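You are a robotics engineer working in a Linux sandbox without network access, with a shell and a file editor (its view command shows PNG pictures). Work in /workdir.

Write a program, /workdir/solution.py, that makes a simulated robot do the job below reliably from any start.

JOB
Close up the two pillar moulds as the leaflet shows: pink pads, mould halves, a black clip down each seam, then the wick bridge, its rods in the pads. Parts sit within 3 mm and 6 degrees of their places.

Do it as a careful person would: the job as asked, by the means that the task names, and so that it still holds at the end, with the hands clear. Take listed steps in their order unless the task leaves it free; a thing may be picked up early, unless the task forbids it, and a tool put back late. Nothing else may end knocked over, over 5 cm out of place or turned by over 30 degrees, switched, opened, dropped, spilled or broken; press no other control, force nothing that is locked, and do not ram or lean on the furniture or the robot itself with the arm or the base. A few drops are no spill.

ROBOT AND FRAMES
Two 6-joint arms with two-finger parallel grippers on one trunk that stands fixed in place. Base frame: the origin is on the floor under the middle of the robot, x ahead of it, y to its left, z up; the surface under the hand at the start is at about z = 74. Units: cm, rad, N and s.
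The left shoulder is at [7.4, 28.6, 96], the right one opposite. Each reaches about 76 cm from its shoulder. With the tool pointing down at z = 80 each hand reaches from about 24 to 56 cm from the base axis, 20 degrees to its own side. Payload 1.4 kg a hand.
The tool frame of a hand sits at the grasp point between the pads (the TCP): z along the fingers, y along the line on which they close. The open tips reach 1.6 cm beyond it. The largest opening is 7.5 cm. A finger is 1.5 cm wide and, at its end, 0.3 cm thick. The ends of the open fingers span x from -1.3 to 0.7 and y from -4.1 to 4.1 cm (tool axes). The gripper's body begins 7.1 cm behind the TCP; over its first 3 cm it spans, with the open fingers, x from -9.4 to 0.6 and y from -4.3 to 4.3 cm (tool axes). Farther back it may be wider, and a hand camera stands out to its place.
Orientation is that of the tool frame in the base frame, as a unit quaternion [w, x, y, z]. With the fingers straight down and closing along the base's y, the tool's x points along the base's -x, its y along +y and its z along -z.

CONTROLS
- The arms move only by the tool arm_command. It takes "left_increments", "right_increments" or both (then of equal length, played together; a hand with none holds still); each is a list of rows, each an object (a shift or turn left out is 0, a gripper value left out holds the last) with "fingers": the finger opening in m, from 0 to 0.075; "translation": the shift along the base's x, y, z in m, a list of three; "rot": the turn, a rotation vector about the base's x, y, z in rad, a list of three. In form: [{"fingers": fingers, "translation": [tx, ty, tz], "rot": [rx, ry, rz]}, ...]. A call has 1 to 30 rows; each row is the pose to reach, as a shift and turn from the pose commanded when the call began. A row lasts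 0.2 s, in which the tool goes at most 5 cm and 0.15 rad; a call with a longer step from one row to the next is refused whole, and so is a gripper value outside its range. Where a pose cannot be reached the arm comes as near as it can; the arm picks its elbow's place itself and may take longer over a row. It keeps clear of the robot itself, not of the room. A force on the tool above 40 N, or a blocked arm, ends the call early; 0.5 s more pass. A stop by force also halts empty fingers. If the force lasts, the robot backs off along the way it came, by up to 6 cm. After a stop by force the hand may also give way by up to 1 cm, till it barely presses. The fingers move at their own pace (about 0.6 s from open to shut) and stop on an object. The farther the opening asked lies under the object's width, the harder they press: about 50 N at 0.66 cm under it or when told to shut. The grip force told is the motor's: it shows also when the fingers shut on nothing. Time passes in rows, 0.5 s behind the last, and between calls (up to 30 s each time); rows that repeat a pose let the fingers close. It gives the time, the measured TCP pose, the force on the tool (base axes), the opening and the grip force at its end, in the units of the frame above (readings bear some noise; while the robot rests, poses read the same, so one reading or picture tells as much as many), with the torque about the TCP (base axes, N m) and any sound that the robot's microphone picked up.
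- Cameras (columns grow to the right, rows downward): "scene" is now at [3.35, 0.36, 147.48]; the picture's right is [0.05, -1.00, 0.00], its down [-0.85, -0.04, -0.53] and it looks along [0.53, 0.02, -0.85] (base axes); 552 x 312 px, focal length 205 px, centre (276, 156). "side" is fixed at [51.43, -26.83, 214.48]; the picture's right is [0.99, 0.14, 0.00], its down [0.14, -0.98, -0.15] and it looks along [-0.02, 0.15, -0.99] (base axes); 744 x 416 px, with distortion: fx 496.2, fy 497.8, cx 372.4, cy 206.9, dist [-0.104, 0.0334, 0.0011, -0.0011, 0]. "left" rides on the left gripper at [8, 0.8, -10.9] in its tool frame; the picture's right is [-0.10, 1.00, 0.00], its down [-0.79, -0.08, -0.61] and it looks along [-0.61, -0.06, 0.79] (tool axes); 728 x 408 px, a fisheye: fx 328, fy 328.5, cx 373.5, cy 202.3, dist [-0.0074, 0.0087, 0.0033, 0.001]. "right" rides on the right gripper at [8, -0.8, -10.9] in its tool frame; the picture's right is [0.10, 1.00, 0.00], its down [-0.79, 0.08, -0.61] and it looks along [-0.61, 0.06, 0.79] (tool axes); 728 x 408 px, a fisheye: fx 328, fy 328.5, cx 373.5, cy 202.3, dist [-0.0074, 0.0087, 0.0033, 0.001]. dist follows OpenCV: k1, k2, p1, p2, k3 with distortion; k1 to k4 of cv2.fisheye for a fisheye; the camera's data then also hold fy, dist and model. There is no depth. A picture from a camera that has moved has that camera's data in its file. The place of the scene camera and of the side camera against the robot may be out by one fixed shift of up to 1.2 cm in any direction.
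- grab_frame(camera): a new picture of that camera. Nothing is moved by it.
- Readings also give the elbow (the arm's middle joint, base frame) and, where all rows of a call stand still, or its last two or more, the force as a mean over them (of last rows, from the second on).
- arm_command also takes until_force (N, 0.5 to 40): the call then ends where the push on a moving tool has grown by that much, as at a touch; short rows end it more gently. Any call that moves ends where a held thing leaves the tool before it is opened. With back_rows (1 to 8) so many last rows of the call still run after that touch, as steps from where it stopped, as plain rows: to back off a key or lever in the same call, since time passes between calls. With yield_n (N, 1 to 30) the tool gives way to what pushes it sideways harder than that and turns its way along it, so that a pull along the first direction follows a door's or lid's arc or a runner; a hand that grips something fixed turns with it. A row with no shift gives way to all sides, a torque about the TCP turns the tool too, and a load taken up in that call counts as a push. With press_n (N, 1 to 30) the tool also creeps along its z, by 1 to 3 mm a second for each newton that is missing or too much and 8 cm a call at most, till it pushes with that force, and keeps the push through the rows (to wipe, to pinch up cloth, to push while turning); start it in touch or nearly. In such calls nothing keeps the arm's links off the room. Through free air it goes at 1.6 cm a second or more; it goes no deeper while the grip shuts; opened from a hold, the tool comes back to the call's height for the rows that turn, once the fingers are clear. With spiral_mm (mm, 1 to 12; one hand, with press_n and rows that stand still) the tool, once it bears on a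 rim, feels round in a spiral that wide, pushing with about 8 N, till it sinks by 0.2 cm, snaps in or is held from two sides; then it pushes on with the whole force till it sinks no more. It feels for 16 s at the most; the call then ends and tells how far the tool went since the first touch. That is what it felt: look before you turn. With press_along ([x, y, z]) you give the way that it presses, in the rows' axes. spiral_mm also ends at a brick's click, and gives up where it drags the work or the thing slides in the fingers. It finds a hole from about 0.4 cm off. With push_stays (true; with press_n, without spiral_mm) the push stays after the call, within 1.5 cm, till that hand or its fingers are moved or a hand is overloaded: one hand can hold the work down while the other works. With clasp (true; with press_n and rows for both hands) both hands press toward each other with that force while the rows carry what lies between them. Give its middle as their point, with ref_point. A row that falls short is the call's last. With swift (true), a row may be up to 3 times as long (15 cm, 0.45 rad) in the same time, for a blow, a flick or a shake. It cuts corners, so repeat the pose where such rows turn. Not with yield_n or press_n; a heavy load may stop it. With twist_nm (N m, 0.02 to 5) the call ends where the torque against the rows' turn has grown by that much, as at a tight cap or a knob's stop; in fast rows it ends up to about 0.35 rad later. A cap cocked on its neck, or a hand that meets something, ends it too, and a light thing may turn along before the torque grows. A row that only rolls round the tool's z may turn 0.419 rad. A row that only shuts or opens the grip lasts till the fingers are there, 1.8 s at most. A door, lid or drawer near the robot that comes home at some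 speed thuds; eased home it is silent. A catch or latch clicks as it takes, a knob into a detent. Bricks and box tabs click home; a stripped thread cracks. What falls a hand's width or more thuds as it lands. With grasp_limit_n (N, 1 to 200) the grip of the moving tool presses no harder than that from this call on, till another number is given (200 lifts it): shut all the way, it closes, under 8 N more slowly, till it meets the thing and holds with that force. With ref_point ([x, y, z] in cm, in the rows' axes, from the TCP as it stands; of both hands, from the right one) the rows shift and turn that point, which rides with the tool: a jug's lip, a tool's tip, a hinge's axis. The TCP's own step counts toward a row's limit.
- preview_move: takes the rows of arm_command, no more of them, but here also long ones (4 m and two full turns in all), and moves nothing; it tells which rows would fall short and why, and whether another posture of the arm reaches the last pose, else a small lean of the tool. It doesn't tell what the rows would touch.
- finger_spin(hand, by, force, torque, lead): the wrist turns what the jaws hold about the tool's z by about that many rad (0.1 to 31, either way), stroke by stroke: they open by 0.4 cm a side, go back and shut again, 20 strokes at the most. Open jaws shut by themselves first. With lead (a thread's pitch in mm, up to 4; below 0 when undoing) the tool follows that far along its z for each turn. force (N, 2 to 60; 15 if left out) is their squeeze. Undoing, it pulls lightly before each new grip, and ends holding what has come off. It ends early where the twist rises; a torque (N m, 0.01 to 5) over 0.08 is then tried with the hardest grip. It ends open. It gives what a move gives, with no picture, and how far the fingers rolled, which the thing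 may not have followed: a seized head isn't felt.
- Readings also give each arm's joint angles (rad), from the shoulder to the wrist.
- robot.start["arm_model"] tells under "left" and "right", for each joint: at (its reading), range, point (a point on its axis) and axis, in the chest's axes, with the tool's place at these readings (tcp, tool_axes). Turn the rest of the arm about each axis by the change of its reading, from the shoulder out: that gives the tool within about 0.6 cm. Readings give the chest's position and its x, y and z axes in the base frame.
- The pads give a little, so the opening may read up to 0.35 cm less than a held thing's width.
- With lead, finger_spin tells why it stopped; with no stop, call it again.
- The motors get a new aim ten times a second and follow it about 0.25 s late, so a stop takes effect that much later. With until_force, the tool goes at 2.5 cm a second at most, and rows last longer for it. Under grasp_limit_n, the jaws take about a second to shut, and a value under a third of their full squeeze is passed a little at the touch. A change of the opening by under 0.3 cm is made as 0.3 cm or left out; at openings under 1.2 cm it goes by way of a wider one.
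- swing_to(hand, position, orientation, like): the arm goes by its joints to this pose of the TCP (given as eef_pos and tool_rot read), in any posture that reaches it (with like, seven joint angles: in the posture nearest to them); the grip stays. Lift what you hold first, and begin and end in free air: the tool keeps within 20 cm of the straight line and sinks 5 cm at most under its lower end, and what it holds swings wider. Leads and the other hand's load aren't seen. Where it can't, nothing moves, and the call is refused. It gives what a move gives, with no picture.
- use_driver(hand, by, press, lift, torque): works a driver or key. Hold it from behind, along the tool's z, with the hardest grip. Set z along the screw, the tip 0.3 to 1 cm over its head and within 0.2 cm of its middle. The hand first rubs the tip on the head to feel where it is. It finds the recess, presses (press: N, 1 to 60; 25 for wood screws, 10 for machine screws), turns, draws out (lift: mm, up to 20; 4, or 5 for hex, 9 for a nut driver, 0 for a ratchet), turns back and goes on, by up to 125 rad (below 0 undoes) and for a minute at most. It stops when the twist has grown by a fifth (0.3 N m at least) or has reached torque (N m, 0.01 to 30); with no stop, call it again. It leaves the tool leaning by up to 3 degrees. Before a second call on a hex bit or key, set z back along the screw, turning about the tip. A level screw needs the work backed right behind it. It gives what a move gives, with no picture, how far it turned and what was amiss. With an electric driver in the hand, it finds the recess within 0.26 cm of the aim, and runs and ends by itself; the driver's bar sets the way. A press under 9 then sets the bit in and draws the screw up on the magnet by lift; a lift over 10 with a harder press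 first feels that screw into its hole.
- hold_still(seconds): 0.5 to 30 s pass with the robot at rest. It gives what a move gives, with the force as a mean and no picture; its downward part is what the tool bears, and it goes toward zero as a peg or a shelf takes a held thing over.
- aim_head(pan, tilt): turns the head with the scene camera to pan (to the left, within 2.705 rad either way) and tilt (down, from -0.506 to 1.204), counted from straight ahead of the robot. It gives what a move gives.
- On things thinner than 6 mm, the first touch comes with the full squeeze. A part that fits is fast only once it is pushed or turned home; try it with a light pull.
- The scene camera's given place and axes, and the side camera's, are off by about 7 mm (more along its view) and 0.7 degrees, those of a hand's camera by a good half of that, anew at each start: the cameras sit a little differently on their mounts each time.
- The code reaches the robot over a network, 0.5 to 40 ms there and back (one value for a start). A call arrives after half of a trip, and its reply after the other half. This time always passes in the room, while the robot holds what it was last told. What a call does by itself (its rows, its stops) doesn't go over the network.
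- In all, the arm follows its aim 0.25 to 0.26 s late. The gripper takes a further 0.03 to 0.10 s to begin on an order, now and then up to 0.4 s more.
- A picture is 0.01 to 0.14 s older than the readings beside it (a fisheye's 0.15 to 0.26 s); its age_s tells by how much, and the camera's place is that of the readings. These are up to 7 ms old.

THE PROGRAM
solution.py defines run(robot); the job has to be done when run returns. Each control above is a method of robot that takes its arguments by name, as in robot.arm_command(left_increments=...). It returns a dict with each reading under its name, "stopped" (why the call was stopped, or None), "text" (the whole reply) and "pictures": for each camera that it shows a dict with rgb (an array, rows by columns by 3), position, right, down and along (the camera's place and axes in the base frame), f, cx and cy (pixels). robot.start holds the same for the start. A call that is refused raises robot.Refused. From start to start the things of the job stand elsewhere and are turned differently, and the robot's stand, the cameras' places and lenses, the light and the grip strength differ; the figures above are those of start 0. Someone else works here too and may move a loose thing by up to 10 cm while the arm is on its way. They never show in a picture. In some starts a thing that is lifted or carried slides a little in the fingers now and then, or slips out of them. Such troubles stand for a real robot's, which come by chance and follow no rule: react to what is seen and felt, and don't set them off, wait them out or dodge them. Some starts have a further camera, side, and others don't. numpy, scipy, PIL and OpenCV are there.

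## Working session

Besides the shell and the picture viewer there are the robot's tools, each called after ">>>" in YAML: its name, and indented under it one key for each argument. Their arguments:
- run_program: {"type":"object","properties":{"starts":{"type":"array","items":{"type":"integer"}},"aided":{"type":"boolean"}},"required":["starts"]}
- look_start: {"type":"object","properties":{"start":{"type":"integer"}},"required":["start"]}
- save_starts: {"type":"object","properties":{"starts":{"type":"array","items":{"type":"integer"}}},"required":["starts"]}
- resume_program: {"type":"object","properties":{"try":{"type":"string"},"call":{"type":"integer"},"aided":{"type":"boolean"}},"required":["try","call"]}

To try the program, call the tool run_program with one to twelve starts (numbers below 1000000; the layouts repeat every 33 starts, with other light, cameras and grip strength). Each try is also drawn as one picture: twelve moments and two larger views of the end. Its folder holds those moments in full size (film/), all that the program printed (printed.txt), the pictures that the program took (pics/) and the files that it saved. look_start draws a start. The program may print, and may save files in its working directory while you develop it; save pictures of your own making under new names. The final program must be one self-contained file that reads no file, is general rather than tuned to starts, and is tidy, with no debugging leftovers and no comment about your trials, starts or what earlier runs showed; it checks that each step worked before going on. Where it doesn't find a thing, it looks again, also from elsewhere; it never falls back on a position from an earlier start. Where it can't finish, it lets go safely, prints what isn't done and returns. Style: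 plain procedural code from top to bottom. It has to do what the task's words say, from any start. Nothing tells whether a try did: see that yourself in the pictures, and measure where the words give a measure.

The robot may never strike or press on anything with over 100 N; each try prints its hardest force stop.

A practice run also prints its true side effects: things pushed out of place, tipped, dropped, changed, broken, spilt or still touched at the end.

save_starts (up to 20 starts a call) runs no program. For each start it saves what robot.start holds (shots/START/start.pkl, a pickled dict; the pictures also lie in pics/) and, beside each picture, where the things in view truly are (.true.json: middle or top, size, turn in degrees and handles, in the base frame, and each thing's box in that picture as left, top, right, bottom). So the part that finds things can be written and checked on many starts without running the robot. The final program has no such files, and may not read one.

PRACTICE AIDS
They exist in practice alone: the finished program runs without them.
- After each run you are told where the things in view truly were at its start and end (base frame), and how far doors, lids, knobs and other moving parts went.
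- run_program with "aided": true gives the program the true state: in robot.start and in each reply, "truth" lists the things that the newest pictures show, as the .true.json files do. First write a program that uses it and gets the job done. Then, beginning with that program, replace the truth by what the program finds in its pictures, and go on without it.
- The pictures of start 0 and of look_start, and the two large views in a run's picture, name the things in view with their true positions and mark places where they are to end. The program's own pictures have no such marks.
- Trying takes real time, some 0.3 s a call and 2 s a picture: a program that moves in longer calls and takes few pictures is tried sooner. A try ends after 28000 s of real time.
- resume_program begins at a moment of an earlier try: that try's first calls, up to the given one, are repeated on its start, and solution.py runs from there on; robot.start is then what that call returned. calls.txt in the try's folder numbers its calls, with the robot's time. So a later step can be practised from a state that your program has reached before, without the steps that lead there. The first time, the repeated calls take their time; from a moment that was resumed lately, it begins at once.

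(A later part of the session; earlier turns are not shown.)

```bash
cd /workdir/dev; cat src/4_vision.py; cat h.py; cat build.py
```

```text
# ---------------------------------------------------------------- pictures

def soft(value, width):
    """A smooth step from 0 to 1 where the value passes 0."""
    return np.clip(0.5 + value * np.float32(0.2 / width), 0, 1)


def make_view(picture, eye):
    """A picture with, for each pixel, how well it fits each colour. The table top is the white card."""
    rgb = np.asarray(picture["rgb"], np.float32)
    logs = np.log(cv2.GaussianBlur(rgb, (0, 0), 0.7) + 4)
    some = logs[::4, ::4].reshape(-1, 3)
    some = some[(abs(some[:, 0] - some[:, 1] - 0.1) < 0.09) & (abs(some[:, 1] - some[:, 2] - 0.16) < 0.08)]
    if len(some) > 400:
        some = some[some[:, 1] > np.percentile(some[:, 1], 90) - 0.35]
        some = some[some[:, 1] - some[:, 2] > np.percentile(some[:, 1] - some[:, 2], 80) - 0.06]
        eye["white"] = np.median(some, 0)
    red, green, blue = cv2.split(logs - eye["white"])
    a, b, light = red - green, green - blue, np.maximum(np.maximum(red, green), blue)
    colours = [soft(-a - 0.2, 0.03) * soft(0.24 - abs(b + 0.13), 0.03),
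               soft(a - 0.27, 0.03) * soft(b - 0.1, 0.05) * soft(b - a + 0.25, 0.03),
               soft(a - b - 0.45, 0.08) * soft(a + 0.8 * b, 0.03) * soft(-b - 0.1 * a, 0.02),
               soft(a + b - 0.24, 0.04) * soft(0.28 - a, 0.02) * soft(0.15 - abs(b - a - 0.09), 0.02),
               soft(-light - 0.38, 0.05) * soft(a + 0.2, 0.03) * soft(0.17 - a, 0.04)
               * np.maximum(soft(-light - 0.8, 0.08), soft(-a - b - 0.08, 0.03))]
    linear = cv2.GaussianBlur((rgb / np.exp(eye["white"])) ** 2, (0, 0), 0.5)
    bare = np.uint8((abs(a) < 0.06) & (abs(b) < 0.045) & (light > -0.5))
    return {"picture": picture, "eye": eye, "colours": colours, "linear": linear, "bare": bare,
            "size": np.array(rgb.shape[1::-1])}


def camera_of(view):
    return place(view["eye"]) @ view["eye"]["mount"]


def lens(view, points):
    """Pixels of points given in the camera's axes."""
    picture = view["picture"]
    if picture.get("model") == "fisheye":
        off_axis = np.hypot(points[..., 0], points[..., 1]) + 1e-9
        angle = np.arctan2(off_axis, points[..., 2])
        scale = angle * np.polyval(np.r_[picture["dist"][::-1], 1], angle ** 2) / off_axis
    else:
        scale = 1 / np.maximum(points[..., 2], 1e-3)
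    focal = np.array([picture["f"], picture.get("fy", picture["f"])])
    return points[..., :2] * scale[..., None] * focal + [picture["cx"], picture["cy"]]


def project(view, points):
    return lens(view, apply(inverse(camera_of(view)), points))


def rays_of(view, pixels):
    """The rays through these pixels, in the camera's axes."""
    picture = view["picture"]
    flat = (np.asarray(pixels, float) - [picture["cx"], picture["cy"]]) / picture["f"]
    depth = np.ones(flat.shape[:-1] + (1,))
    if picture.get("model") == "fisheye":
        bent = np.linalg.norm(flat, axis=-1, keepdims=True) + 1e-9
        depth = bent / np.tan(bent / np.polyval(np.r_[picture["dist"][::-1], 1], bent ** 2))
    return unit(np.concatenate([flat, depth], -1))


def on_level(view, pixels, level):
    """Where the rays through these pixels meet a level; far away if they never do."""
    camera = camera_of(view)
    rays = rays_of(view, pixels) @ camera[:3, :3].T
    return camera[:3, 3] + rays * (level - camera[2, 3]) / np.minimum(rays[..., 2:], -1e-3)


def in_picture(view, pixels, border=4):
    inside = ((pixels > border) & (pixels < view["size"] - 1 - border)).all(-1)
    if view["picture"].get("model") == "fisheye":
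        inside &= np.linalg.norm(pixels - view["size"] / 2, axis=-1) < 0.47 * view["size"][0]
    return inside


def pixels_per_cm(view, point):
    return view["picture"]["f"] / np.linalg.norm(point - camera_of(view)[:3, 3], axis=-1)


def sample(image, pixels, how=cv2.INTER_LINEAR):
    return cv2.remap(image, pixels.astype(np.float32), None, how, borderMode=cv2.BORDER_REPLICATE)


def sample_colours(view, colours, pixels):
    """How well each row of pixels fits the colour given for that row."""
    fits = np.zeros(pixels.shape[:2], np.float32)
    for colour in set(colours):
        fits[colours == colour] = sample(view["colours"][colour], pixels[colours == colour])
    return fits


# ---------------------------------------------------------------- fitting the shapes to a picture

def cast(view, rays):
    """Depth, colour and normal of the first face that each ray from the camera meets."""
    depth, colour, normal = np.full(len(rays), 1e4), np.full(len(rays), BACKGROUND), np.zeros((len(rays), 3))
    to_camera = inverse(camera_of(view))
    for body in solids():
        shape, T = shape_of(body), to_camera @ place(body)
        middle = apply(T, shape["middle"])
        gap = middle @ middle - shape["radius"] ** 2
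        near = np.flatnonzero(rays @ middle > np.sqrt(gap)) if gap > 0 else np.arange(len(rays))
        if not len(near):
            continue
        quads, normals = apply(T, shape["quads"]), shape["normals"] @ T[:3, :3].T
        offsets = (normals * quads[:, 0]).sum(1)
        facing = np.flatnonzero(offsets < 0)
        if not len(facing):
            continue
        fences = np.cross(quads[facing], np.roll(quads[facing], -1, 1))
        inside = np.ones((len(near), len(facing)), bool)
        for side in range(4):
            inside &= rays[near] @ fences[:, side].T <= 0
        ray, face = np.nonzero(inside)
        ray, face = near[ray], facing[face]
        reach = offsets[face] / np.minimum((rays[ray] * normals[face]).sum(1), -1e-9)
        np.minimum.at(depth, ray, reach)
        first = reach <= depth[ray]
        colour[ray[first]], normal[ray[first]] = shape["colours"][face[first]], normals[face[first]]
    return depth, colour, normal


def pick_rows(table, rows):
    return {name: column[rows] for name, column in table.items()}


def visible_marks(view, bodies):
    """The edge marks of these bodies that the picture should show, with the colours on either side."""
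    to_camera, focal, parts = inverse(camera_of(view)), view["picture"]["f"], [np.zeros((0, 11))]
    for body in bodies:
        T, marks = to_camera @ place(body), shape_of(body)["marks"]
        marks = marks[::int(np.ceil(4.5 / pixels_per_cm(view, middle_of(body))))]
        parts.append(np.c_[marks[:, :3], apply(T, marks[:, :3]), marks[:, 3:6] @ T[:3, :3].T,
                           marks[:, 6] + 1000 * body["number"], np.full(len(marks), body["number"])])
    rows = np.concatenate(parts)
    rows = rows[in_picture(view, lens(view, rows[:, 3:6]))
                & (np.linalg.norm(np.cross(unit(rows[:, 3:6]), rows[:, 6:9]), axis=1) > 0.25)]
    points, along = rows[:, 3:6], rows[:, 6:9]
    rays, distance, pixels = unit(points), np.linalg.norm(points, axis=1), lens(view, points)
    sideways = unit(np.cross(rays, along)) / focal
    beside = np.concatenate([unit(rays + sideways * offset) for offset in (-2.2, -0.3, 0.3, 2.2)])
    depth, colour, normal = cast(view, beside)
    depth, colour, normal = depth.reshape(4, -1), colour.reshape(4, -1), normal.reshape(4, -1, 3)
    outline = colour[1] != colour[2]
    alone = (abs(normal[0] - normal[1]).sum(1) < 0.1) & (abs(normal[3] - normal[2]).sum(1) < 0.1)
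    crease = alone & ((normal[1] * normal[2]).sum(1) < 0.9)
    usable = ((abs(np.minimum(depth[1], depth[2]) - distance) < 0.2 + distance / focal) & (outline | crease)
              & (colour[0] == colour[1]) & (colour[3] == colour[2]) & (colour != UNMODELLED).all(0))
    across = unit((lens(view, points + along * 0.01) - pixels)[:, ::-1] * [1, -1])
    across *= np.sign((across * (lens(view, rays + sideways) - pixels)).sum(1))[:, None]
    return pick_rows({"local": rows[:, :3], "edge": rows[:, 9].astype(int), "owner": rows[:, 10].astype(int),
                      "across": across, "before": colour[1], "after": colour[2], "outline": outline,
                      "noise": np.hypot(np.where(alone & outline, 0.3, 0.5), 0.015 * focal / distance)}, usable)


def mark_points(marks):
    points = np.zeros_like(marks["local"])
    for number in set(marks["owner"]):
        own = marks["owner"] == number
        points[own] = apply(place(WORLD["bodies"][number]), marks["local"][own])
    return points


def pixel_motion(view, marks, bodies):
    """The marks' pixels, and how they move when each of these bodies is nudged."""
    points = mark_points(marks)
    pixels = project(view, points)
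    slope = np.stack([(project(view, points + 1e-3 * axis) - pixels) * 1e3 for axis in (X, Y, Z)], 2)
    motion = np.zeros((len(points), 2, 6 * len(bodies)))
    for column, body in enumerate(bodies):
        riders = np.array([rides_on(other, body) for other in WORLD["bodies"]])
        share = riders[marks["owner"]].astype(float) - (body is view["eye"])
        moved, axes = share != 0, frame_of(body)[:3, :3]
        shift = slope[moved] * share[moved, None, None]
        turn = np.cross((points[moved] - place(body)[:3, 3])[:, None], shift)
        motion[moved, :, 6 * column:6 * column + 6] = np.concatenate([shift @ axes, turn @ axes], 2)
    return pixels, motion


def find_edges(view, marks, pixels, reach):
    """For each mark, how far across it lies the nearest strong edge of the right colours, and if any does."""
    reach = np.broadcast_to(reach, len(pixels))[:, None]
    steps = np.arange(-np.ceil(reach.max()) - 2.5, np.ceil(reach.max()) + 2.6, 0.5)
    line = pixels[:, None] + steps[:, None] * marks["across"][:, None]
    along = marks["across"][:, None, ::-1] * [0.7, -0.7]
    profile = sum(sample(view["linear"], line + side * along, cv2.INTER_CUBIC) for side in (-1, 1)) / 2
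    level = np.sqrt(np.maximum((profile[:, 5:-3] + profile[:, 3:-5]).sum(2) / 6, 0.02))
    change = np.linalg.norm(profile[:, 5:-3] - profile[:, 3:-5], axis=2)
    both_sides, one_side = 1, 0
    for own, other, beside in ((marks["before"], marks["after"], line[:, :-8]), (marks["after"], marks["before"], line[:, 8:])):
        fit, bare = sample_colours(view, np.where(own == BACKGROUND, other, own), beside), own[:, None] == BACKGROUND
        both_sides, one_side = both_sides * np.where(bare, 1 - fit, fit), np.maximum(one_side, fit * ~bare)
    gate, steps, rows = np.maximum(both_sides, 0.4 * one_side * (reach < 4)), steps[4:-4], np.arange(len(pixels))
    peak = (change >= np.roll(change, 1, 1)) & (change > np.roll(change, -1, 1)) & (abs(steps) <= reach)
    score = change / level * gate * (gate > 0.2) * peak * np.exp(-0.7 * (steps / reach) ** 2)
    best = score.argmax(1).clip(1, len(steps) - 2)
    low, top, high = change[rows, best - 1], change[rows, best], change[rows, best + 1]
    offset = steps[best] + 0.25 * (low - high) / np.minimum(low - 2 * top + high, -1e-6)
    found = (score[rows, best] > 0.045) & (marks["outline"] | (reach[:, 0] < 4))
    return np.where(found, offset, 0), found


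def rough_fit(view, marks, body):
    """Try many poses of one body within its uncertainty and keep the one whose outlines part the colours best."""
    pixels, motion = pixel_motion(view, marks, [body])
    rows = np.flatnonzero(marks["outline"] & motion.any((1, 2)))
    if len(rows) < 12:
        return
    rows = rows[::1 + len(rows) // 300]
    marks, pixels = pick_rows(marks, rows), pixels[rows]
    root = np.linalg.cholesky(cov_of([body]))
    motion = (motion[rows] @ root).astype(np.float32)
    blur = np.median(np.linalg.norm(motion, axis=(1, 2)))
    colour = np.minimum(marks["before"], marks["after"])
    inward = (marks["across"] * np.where(marks["after"] == colour, 1, -1)[:, None])[:, None]
    weight = np.bincount(marks["owner"])[marks["owner"]] ** -0.5
    dice, best, scatter, width = np.random.default_rng(0), np.zeros(6), np.eye(6) * 1.5, blur / 3
    while width > 1.2:
        tries = np.r_[[best], dice.multivariate_normal(best, scatter, 700)]
        spots = pixels[:, None] + (motion @ tries.T.astype(np.float32)).transpose(0, 2, 1)
        depth = inward * dice.uniform(1.5, 1.5 + width, (len(rows), 1, 1))
        parted = sample_colours(view, colour, spots + depth) * (1 - sample_colours(view, colour, spots - depth))
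        score = weight @ parted / weight.sum() - 0.003 * (tries ** 2).sum(1)
        good = tries[np.argsort(-score)[:25]]
        best, scatter, width = good[0], 0.7 * np.cov(good.T) + 0.05 * scatter, width * 0.6
    body["T"] = nudged(body["T"], root @ best)


def fine_fit(view, marks, bodies, expected, cov, reaches):
    """Move the bodies till the marks lie on the picture's edges. Returns their new covariance."""
    if not len(marks["owner"]):
        return cov
    prior = np.linalg.inv(cov)
    share = np.minimum(1, 2 / np.bincount(marks["edge"])[marks["edge"]])
    for most in reaches:
        pixels, motion = pixel_motion(view, marks, bodies)
        slope = (motion * marks["across"][:, :, None]).sum(1)
        reach = np.clip(3 * np.sqrt(((slope @ cov) * slope).sum(1)), 2, most)
        offset, found = find_edges(view, marks, pixels, reach)
        pull = prior @ np.concatenate([step_between(body["T"], T) for body, T in zip(bodies, expected)])
        noise, left = np.maximum(marks["noise"], reach / 7), offset
        for tolerance in (0.7, 0.4, 0.3):
            weight = found * share / noise ** 2 / (1 + (left / (tolerance * reach)) ** 2) ** 2
            information = prior + slope.T @ (slope * weight[:, None])
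            step = np.linalg.solve(information, pull + slope.T @ (weight * offset))
            left = offset - slope @ step
        for body, own in zip(bodies, step.reshape(-1, 6)):
            body["T"] = nudged(body["T"], own)
    cov = np.linalg.inv(information)
    return (cov + cov.T) / 2


def grade(view, marks, bodies):
    """Note for each body how many outline marks are in view and what share of its marks lie on edges."""
    good = np.zeros(len(marks["owner"]))
    if len(good):
        offset, found = find_edges(view, marks, project(view, mark_points(marks)), 2.5)
        good = found * np.exp(-0.5 * (offset / (0.6 + marks["noise"])) ** 2)
    for body in bodies:
        own = marks["owner"] == body["number"]
        outline, creases = good[own & marks["outline"]], good[own & ~marks["outline"]]
        body["seen"], body["creases"] = len(outline), creases.sum() / (len(creases) + 5)
        body["agrees"] = max((outline.sum() + share * creases.sum()) / max(len(outline) + share * len(creases), 1)
                             for share in (0, 0.5))
# dev harness: loads the program's source and gives truth + drawing helpers
import glob,pickle,json,sys,time
sys.path.insert(0,'/workdir/dev')
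QUIET=[False]
def TRACE(*a):
    if not QUIET[0]: print(*a)
def SNAP(*a,**k): pass
for f in sorted(glob.glob('/workdir/dev/src/*.py')): exec(compile(open(f).read(),f,'exec'))
import lay
from mont import mont
np.set_printoptions(suppress=True,linewidth=200,precision=2)
NAMES={'pillar mould base':'base','six-sided floor pad':'pad6','square floor pad':'pad4','six-sided mould half':'half6','square mould half':'half4','seam clip':'clip','wick bridge':'bridge','rod block':'block'}
def truth_poses(ts):
    out=[]
    for t in ts:
        k=NAMES.get(t['name'])
        if k:
            T=pose(t['centre'],Z*t['yaw']*DEG)@pose(-SHAPES[k]['middle'])
            if t['tilt']<3: T[2,3]=t['foot_top_z'][0]
            out.append((k,T))
    return out
@functools.lru_cache(None)
def layout(s):
    ts=lay.things(s%33)
    out=truth_poses(ts)
    if not any(k=='block' for k,_ in out): out.append(('block',on_support('block',[T for k,T in out if k=='bridge'][0])))
    return out
PERIOD={'pad6':60,'pad4':90,'unread clip':90,'block':180,'loaded block':180,'bridge':180}
def yaw_of(T): return np.degrees(np.arctan2(T[1,0],T[0,0]))
def error_to(body,tr):
    k={'unread clip':'clip','loaded block':'block'}.get(body['kind'],body['kind']); P=place(body)
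    T=min((T for kk,T in tr if kk==k),key=lambda T:np.linalg.norm(T[:3,3]-P[:3,3])); p=PERIOD.get(body['kind'],360)
    return P[:3,3]-T[:3,3],(yaw_of(P)-yaw_of(T)+p/2)%p-p/2
def draw(view,scale=2,gamma=0.7,text=None):
    im=(255*(view['picture']['rgb'][:,:,::-1]/255.)**gamma).astype(np.uint8)
    im=cv2.resize(im,None,fx=scale,fy=scale,interpolation=cv2.INTER_CUBIC)
    m=visible_marks(view,[b for b in solids()])
    if len(m['owner']):
        px=project(view,mark_points(m)); off,found=find_edges(view,m,px,2.5)
        for p,o,f,ol in zip(px,off,found,m['outline']):
            c=((0,255,0) if ol else (255,255,0)) if f and abs(o)<1 else (0,255,255) if f else (0,0,255) if ol else (255,0,255)
            cv2.circle(im,tuple(np.round(((p+.5)*scale-.5)*16).astype(int)),12,c,-1,cv2.LINE_AA,4)
    if view['picture'].get('model')=='fisheye': im=im[::-1,::-1].copy()
    if text: cv2.putText(im,text,(4,16),0,0.55,(0,255,255),1,cv2.LINE_AA)
    return im
def classmap(view):
    cols=np.array([(180,180,0),(0,128,255),(180,80,255),(60,160,200),(255,255,255)],float)
    im=np.clip(np.stack(view['colours'],-1)@cols,0,255).astype(np.uint8)
    return im[::-1,::-1].copy() if view['picture'].get('model')=='fisheye' else im
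def calls(run):
    f=open(sorted(glob.glob(f'/workdir/runs/{run}/calls.pkl')+glob.glob(f'/workdir/runs/{run}_*/calls.pkl'))[0],'rb'); out=[]
    while True:
        try: out.append(pickle.load(f))
        except Exception: return out
def runname(r): return r.replace(':','_start')
def pics(run): return [c for c in calls(runname(run)) if c['state']]
def restore(c):
    WORLD.clear(); WORLD.update(pickle.loads(c['state']))
    WORLD.setdefault('refuted',[]); WORLD.setdefault('tried poses',[]); WORLD.setdefault('block',[b for b in WORLD['bodies'] if b['kind']=='block'][0])
    for b in WORLD['bodies']:
        for k,v in {'fell':False,'offered':False,'begun':False,'detour':False,'set aside':False,'seat':None,'bad grips':[],'strikes':0}.items(): b.setdefault(k,v)
        if 'rest' in b: b.setdefault('first rest',b['rest'])
        if 'slot' in b and len(b['slot'])==4: b['slot']=np.zeros(6) if b['kind']!='clip' else np.array([0,-1,-1,-1,-1,0.])
def replay(c):
    restore(c); cam=c['kw']['camera']
    return take_in(cam,c['reply']['pictures'][cam],WORLD['joints'][cam])
"""build.py [final] | [resume RUN PIC script]  -> /workdir/solution.py"""
import sys,glob,re,pickle,base64,zlib
src=''.join(open(f).read().rstrip('\n')+'\n\n\n' for f in sorted(glob.glob('/workdir/dev/src/*.py'))).rstrip('\n')+'\n'
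def calls(run):
    f=open(glob.glob(f'/workdir/runs/{run}/calls.pkl')[0],'rb')
    while True:
        try: yield pickle.load(f)
        except Exception: return
if sys.argv[1:2]==['final']:
    src=re.sub(r'^ *TRACE\(.*\n','',src,flags=re.M)
else:
    src+=open('/workdir/dev/tail.py').read()
    if sys.argv[1:2]==['resume']:
        pics=[c for c in calls(sys.argv[2]) if c['state']]; c=pics[int(sys.argv[3])]
        src+='RESUME=%r\n'%base64.b64encode(zlib.compress(c['state']))+open(sys.argv[4]).read()
        print('resume at call',c['n']-1)
compile(src,'s','exec'); open('/workdir/solution.py','w').write(src); print(src.count('\n'),'lines')
```

```bash
cd /workdir/dev; cat tail.py; cat mock.py; cat t_eye0.py t_eye1.py; cat ed.py
```

```text
# ================= development tail
import time, pickle, traceback, base64, zlib
np.set_printoptions(suppress=True, linewidth=200, precision=2)
DEV = {"n": 0, "clock": 0, "log": None, "truth": None, "pic": 0}
def TRACE(*a):
    if DEV["log"] is None: DEV["log"] = open("trace.txt", "w")
    print(f"[{DEV['n']} p{DEV['pic']-1} t{DEV['clock']:.0f}]", *a, file=DEV["log"], flush=True)
def state_bytes():
    return pickle.dumps({k: v for k, v in WORLD.items() if k != "robot"})
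class Spy:
    def __init__(self, robot):
        self.robot, self.start, self.Refused, self.out = robot, robot.start, robot.Refused, open("calls.pkl", "wb")
    def __getattr__(self, name):
        def call(**kw):
            state = state_bytes() if name == "grab_frame" else None
            r = getattr(self.robot, name)(**kw)
            DEV["n"] += 1; DEV["clock"] = r.get("clock", DEV["clock"]); DEV["pic"] += name == "grab_frame"
            text = r.get("text", ""); extra = (text.split("clock:")[0] + " ".join(text.split("head pan")[-1].split("\n")[1:])).strip()
            if name != "grab_frame" and (r.get("stopped") or extra): TRACE("REPLY", r.get("stopped"), extra[:300])
            pickle.dump({"n": DEV["n"], "name": name, "kw": kw, "state": state, "reply": {k: v for k, v in r.items() if k != "pictures" or name == "grab_frame"}}, self.out); self.out.flush()
            return {k: v for k, v in r.items() if k != "truth"}
        return call
real_run = run
def run(robot):
    t = time.process_time()
    try:
        if "RESUME" in globals():
            WORLD.update(pickle.loads(zlib.decompress(base64.b64decode(RESUME))), robot=Spy(robot))
            resumed()
        else:
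            real_run(Spy(robot))
    except Exception:
        TRACE(traceback.format_exc()); print(traceback.format_exc()[-400:])
    TRACE("END cpu", time.process_time() - t)
"""kinematic mock with perfect sight: mock.py [-v] layouts"""
exec(open('/workdir/dev/h.py').read())
VERB='-v' in sys.argv; LOG=[]
def TRACE(*a):
    if VERB and a[0] not in('  miss','closed','pressed'): print(*a)
    if a[0]=='plan' and (a[2]!='held' or a[5]): LOG.append(f"{a[1].split()[-1][0]+a[1][-1]}{a[3][0].upper()}{a[5]}"+('*' if a[7]>=1 else '')+(f'({a[9]:.0f})' if a[9]>5 else '')+('>' if a[-1] is not None else ''))
    if a[0]=='set aside': LOG.append('ASIDE')
    if a[0]=='SETBACK': LOG.append(f'!!{a[1]}')
START=pickle.load(open('/workdir/shots/0/start.pkl','rb'))
GC=surface_points(gripper_shape(2)['quads'],2.)
class Robot:
    class Refused(Exception): pass
    def __init__(s,L):
        s.T={h:pose(START[h+'_eef_pos'],Rotation.from_quat(np.roll(START[h+'_tool_rot'],-1)).as_rotvec()) for h in SIDE}
        s.w={h:7.5 for h in SIDE}; s.start={**START,**s.reply()}; s.L=L; s.t=0; s.warn={}; s.n=0
    def reply(s):
        r={'stopped':None,'head pan, tilt':[0,1]}
        for h in SIDE: r.update({h+'_eef_pos':s.stop(h,s.T[h])[:3,3],h+'_tool_rot':np.roll(Rotation.from_matrix(s.T[h][:3,:3]).as_quat(),1),h+'_gripper_width':s.w[h],h+'_wrist_force':[0,0,0],h+'_joint angles':np.zeros(7)})
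        return r
    def stop(s,h,T):
        th=held_by(h) if WORLD.get('robot') is s else None
        if not th: return T
        P=T@th['T']; floor=74.
        if th['kind']=='bridge': floor=74.6
        for k,seat in SEATS.values():
            q=place(WORLD['base'])@seat
            if k==th['kind'] and np.linalg.norm(q[:2,3]-P[:2,3])<1: floor=q[2,3]
        return raised(T,max(0,floor-P[2,3])) if P[2,2]>.9 else T
    def aim_head(s,**k): return s.reply()
    def bad(s,k,v):
        k=f'{k}@{len(LOG)}'; s.warn[k]=min(s.warn.get(k,9),round(float(v),2))
    def arm_command(s,**k):
        (key,rows),=k.items(); h=key.split('_')[0]; T0=s.T[h]; prev=T0; Ts=[]
        assert len(rows)<=30
        for r in rows:
            T=nudged(T0,np.r_[np.array(r['translation'])*100,r['rot']]); d,a=apart(prev,T); prev=T; Ts.append(s.stop(h,T))
            assert d<5 and a<.15,(d,a)
            if 'fingers' in r:
                assert 0<=r['fingers']<=.075
                b=min((b for b in solids() if family(b['kind']) in STRAIGHT_LIFT),key=lambda b:np.linalg.norm(apply(place(b),CLOUDS[b['kind']])-apply(T,PINCH),axis=1).min())
                s.w[h]=r['fingers']*100 or grip_width(b['kind'],inverse(place(b))@T)
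        Ts=np.array(Ts); s.T[h]=prev; s.t+=.2*len(rows)+.7; s.n+=1
        room=solve_arm(h,Ts)[1].min()
        if room<-.027: s.bad('reach',room)
        th=held_by(h)
        for b in solids():
            if b['kind'] in CLOUDS and b is not th:
                P=apply(place(b),CLOUDS[b['kind']]); g=gripper_gaps(Ts,P,s.w[h]).min() if s.w[h]>0 else 1
                if g<-.3:
                    s.bad('hit '+b['kind'],g)
                    if VERB:
                        import traceback; G=gripper_gaps(Ts,P,s.w[h]); T=Ts[G.argmin()]; p=P[np.argmin([gripper_gaps(T[None],q[None],s.w[h])[0] for q in P])]
                        print('HIT',b['kind'],[f.name for f in traceback.extract_stack()[4:-2]],G.round(1),'tool',apply(inverse(T),p),'w',s.w[h],'at',p)
                if th and len(rows)>12 and apart(T0,prev)[0]>7:
                    from scipy.spatial import cKDTree
                    g=cKDTree(P).query(np.concatenate([apply(T@th['T'],CLOUDS[th['kind']]) for T in Ts[3:]]))[0].min()
                    if g<.6: s.bad('load '+b['kind'],g)
        low=min(lowest_point(h,T) for T in Ts)-TABLE
        o=[x for x in SIDE if x!=h][0]; g=gripper_gaps(Ts,apply(s.T[o],GC),s.w[h]).min()
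        if g<2: s.bad('hands',g)
        if low<-.45: s.bad('table',low)
        return s.reply()
def look(camera):
    R=WORLD['robot']
    for k,T in R.L:
        b=next((b for b in things('lost') if b['kind'].endswith(k)),None)
        if b: set_loose(b,T,np.eye(6)); b['kind']=k
    R.L=[]
    for b in WORLD['bodies']: b.update(seen=50,agrees=1.)
def chart_table(view):
    c=pickle.load(open('/workdir/dev/charts.pkl','rb')) if glob.glob('/workdir/dev/charts.pkl') else {}
    if S in c: WORLD['free table'],WORLD['clutter']=c[S]; return
    if 'free table' in WORLD: return
    hull=cv2.convexHull(np.array([place(b)[:2,3] for b in things('loose')],np.float32)); WORLD['clutter']=np.zeros((0,3))
    WORLD['free table']=np.array([[x,y,74.] for x in range(23,70,3) for y in range(-50,50,3) if cv2.pointPolygonTest(hull,(x,y),True)>-1])
def follow_slide(*a): pass
import io,contextlib
if __name__=='__main__':
  for S in ([int(a) for a in sys.argv[1:] if a[0]!='-'] or range(33)):
    R=Robot(layout(S)); LOG.clear(); t=time.time(); out=io.StringIO()
    with contextlib.redirect_stdout(sys.stdout if VERB else out): run(R)
    print(S,' '.join(LOG[:24]),out.getvalue().split('\n')[-2:][0][:8],R.warn or '',f'{R.t:.0f}s cpu{time.time()-t:.0f}',flush=True)
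exec(open('/workdir/dev/h.py').read())
import os
QUIET[0]=True; out={}
for run in sorted(os.listdir('/workdir/runs')):
    if run[:3] not in sys.argv[1:]: continue
    P=pics(run)
    for i in range(len(P)-1):
        cam=P[i]['kw']['camera']
        if cam=='scene': continue
        restore(P[i+1]); e=WORLD['eyes'][cam]
        good=sum(b['seen'] for b in things('loose','seated') if b['agrees']>.7)
        st=pickle.loads(P[i]['state']); q=st['joints'][cam]
        rd=given_pose(P[i]['reply']['pictures'][cam])@inverse(e['mount'])
        out.setdefault((run,cam),[]).append(dict(i=i,q=q,T=e['T'],rd=rd,good=good,cov=cov_of([e]),held=bool([b for b in st['bodies'] if b['state']=='held'])))
pickle.dump(out,open(f'/tmp/eye{sys.argv[1]}.pkl','wb'))
exec(open('/workdir/dev/h.py').read())
D={**pickle.load(open('/tmp/eye013.pkl','rb')),**pickle.load(open('/tmp/eye014.pkl','rb'))}
def jac(h,q):
    T=tool_pose(h,q); return np.array([step_between(np.eye(4),inverse(T)@tool_pose(h,q+d*1e-4))/1e-4 for d in np.eye(6)]).T
K=np.repeat([1,1/DEG],3); res={}; pars=[]
for (run,h),L in D.items():
    S=[]
    for a in L:
        if a['good']>80:
            if S and np.linalg.norm(a['q']-S[-1]['q'])<.5: S[-1]=a
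            else: S.append(a)
    if len(S)<7: continue
    E=np.array([step_between(np.eye(4),a['T']) for a in S]); Q=[solve_arm(h,a['rd'])[0] for a in S]; J=np.array([jac(h,q) for q in Q]); I=np.tile(np.eye(6),(len(S),1,1))
    Wd=np.array([block_diag(a['rd'][:3,:3].T,np.zeros((3,0))) for a in S])
    W=np.array([1/.2]*3+[1/(.5*DEG)]*3); c=np.array([.7]*3+[2*DEG]*3); j=np.array([.5,.5,.5,3,3,3])*DEG
    for name,A,sd in (('tool',I,c),('joints',J,j),('both',np.concatenate([I,J],2),np.r_[c,j]),('both+world',np.concatenate([I,J,Wd],2),np.r_[c,j,.5,.5,.3])):
        loo=[]
        for k in list(range(len(S)))+[-1]:
            m=np.arange(len(S))!=k; M=(A[m]*W[:,None]).reshape(-1,len(sd)); x=np.linalg.solve(M.T@M+np.diag(sd**-2.),M.T@(E[m]*W).ravel())
            if k>=0: loo.append((E[k]-A[k]@x)*K)
        res.setdefault(name,[]).extend(loo)
    pars.append(x*np.r_[K,[1/DEG]*6,1,1,1])
for n,r in res.items(): r=np.array(r); print(n,len(r),r.std(0),np.percentile(abs(r),99,axis=0))
pars=np.array(pars); print(pars.mean(0),'\n',pars.std(0)); print(pars[:8])
import glob
def sub(old,new,count=1):
    hits=[f for f in sorted(glob.glob('/workdir/dev/src/*.py')) if old in open(f).read()]
    n=sum(open(f).read().count(old) for f in hits)
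    assert n==count or (count==0 and n),(n,old)
    for f in hits:
        s=open(f).read(); open(f,'w').write(s.replace(old,new))
def func(name,new):
    """replace a whole top-level function (new='' deletes it)"""
    import re
    for f in sorted(glob.glob('/workdir/dev/src/*.py')):
        s=open(f).read(); m=re.search(r'^def %s\(.*?(?=^\S|\Z)'%name,s,re.M|re.S)
        if m:
            new=new.strip('\n'); open(f,'w').write((s[:m.start()]+(new+'\n\n\n' if new else '')+s[m.end():]).rstrip('\n')+'\n'); return
    raise KeyError(name)
```

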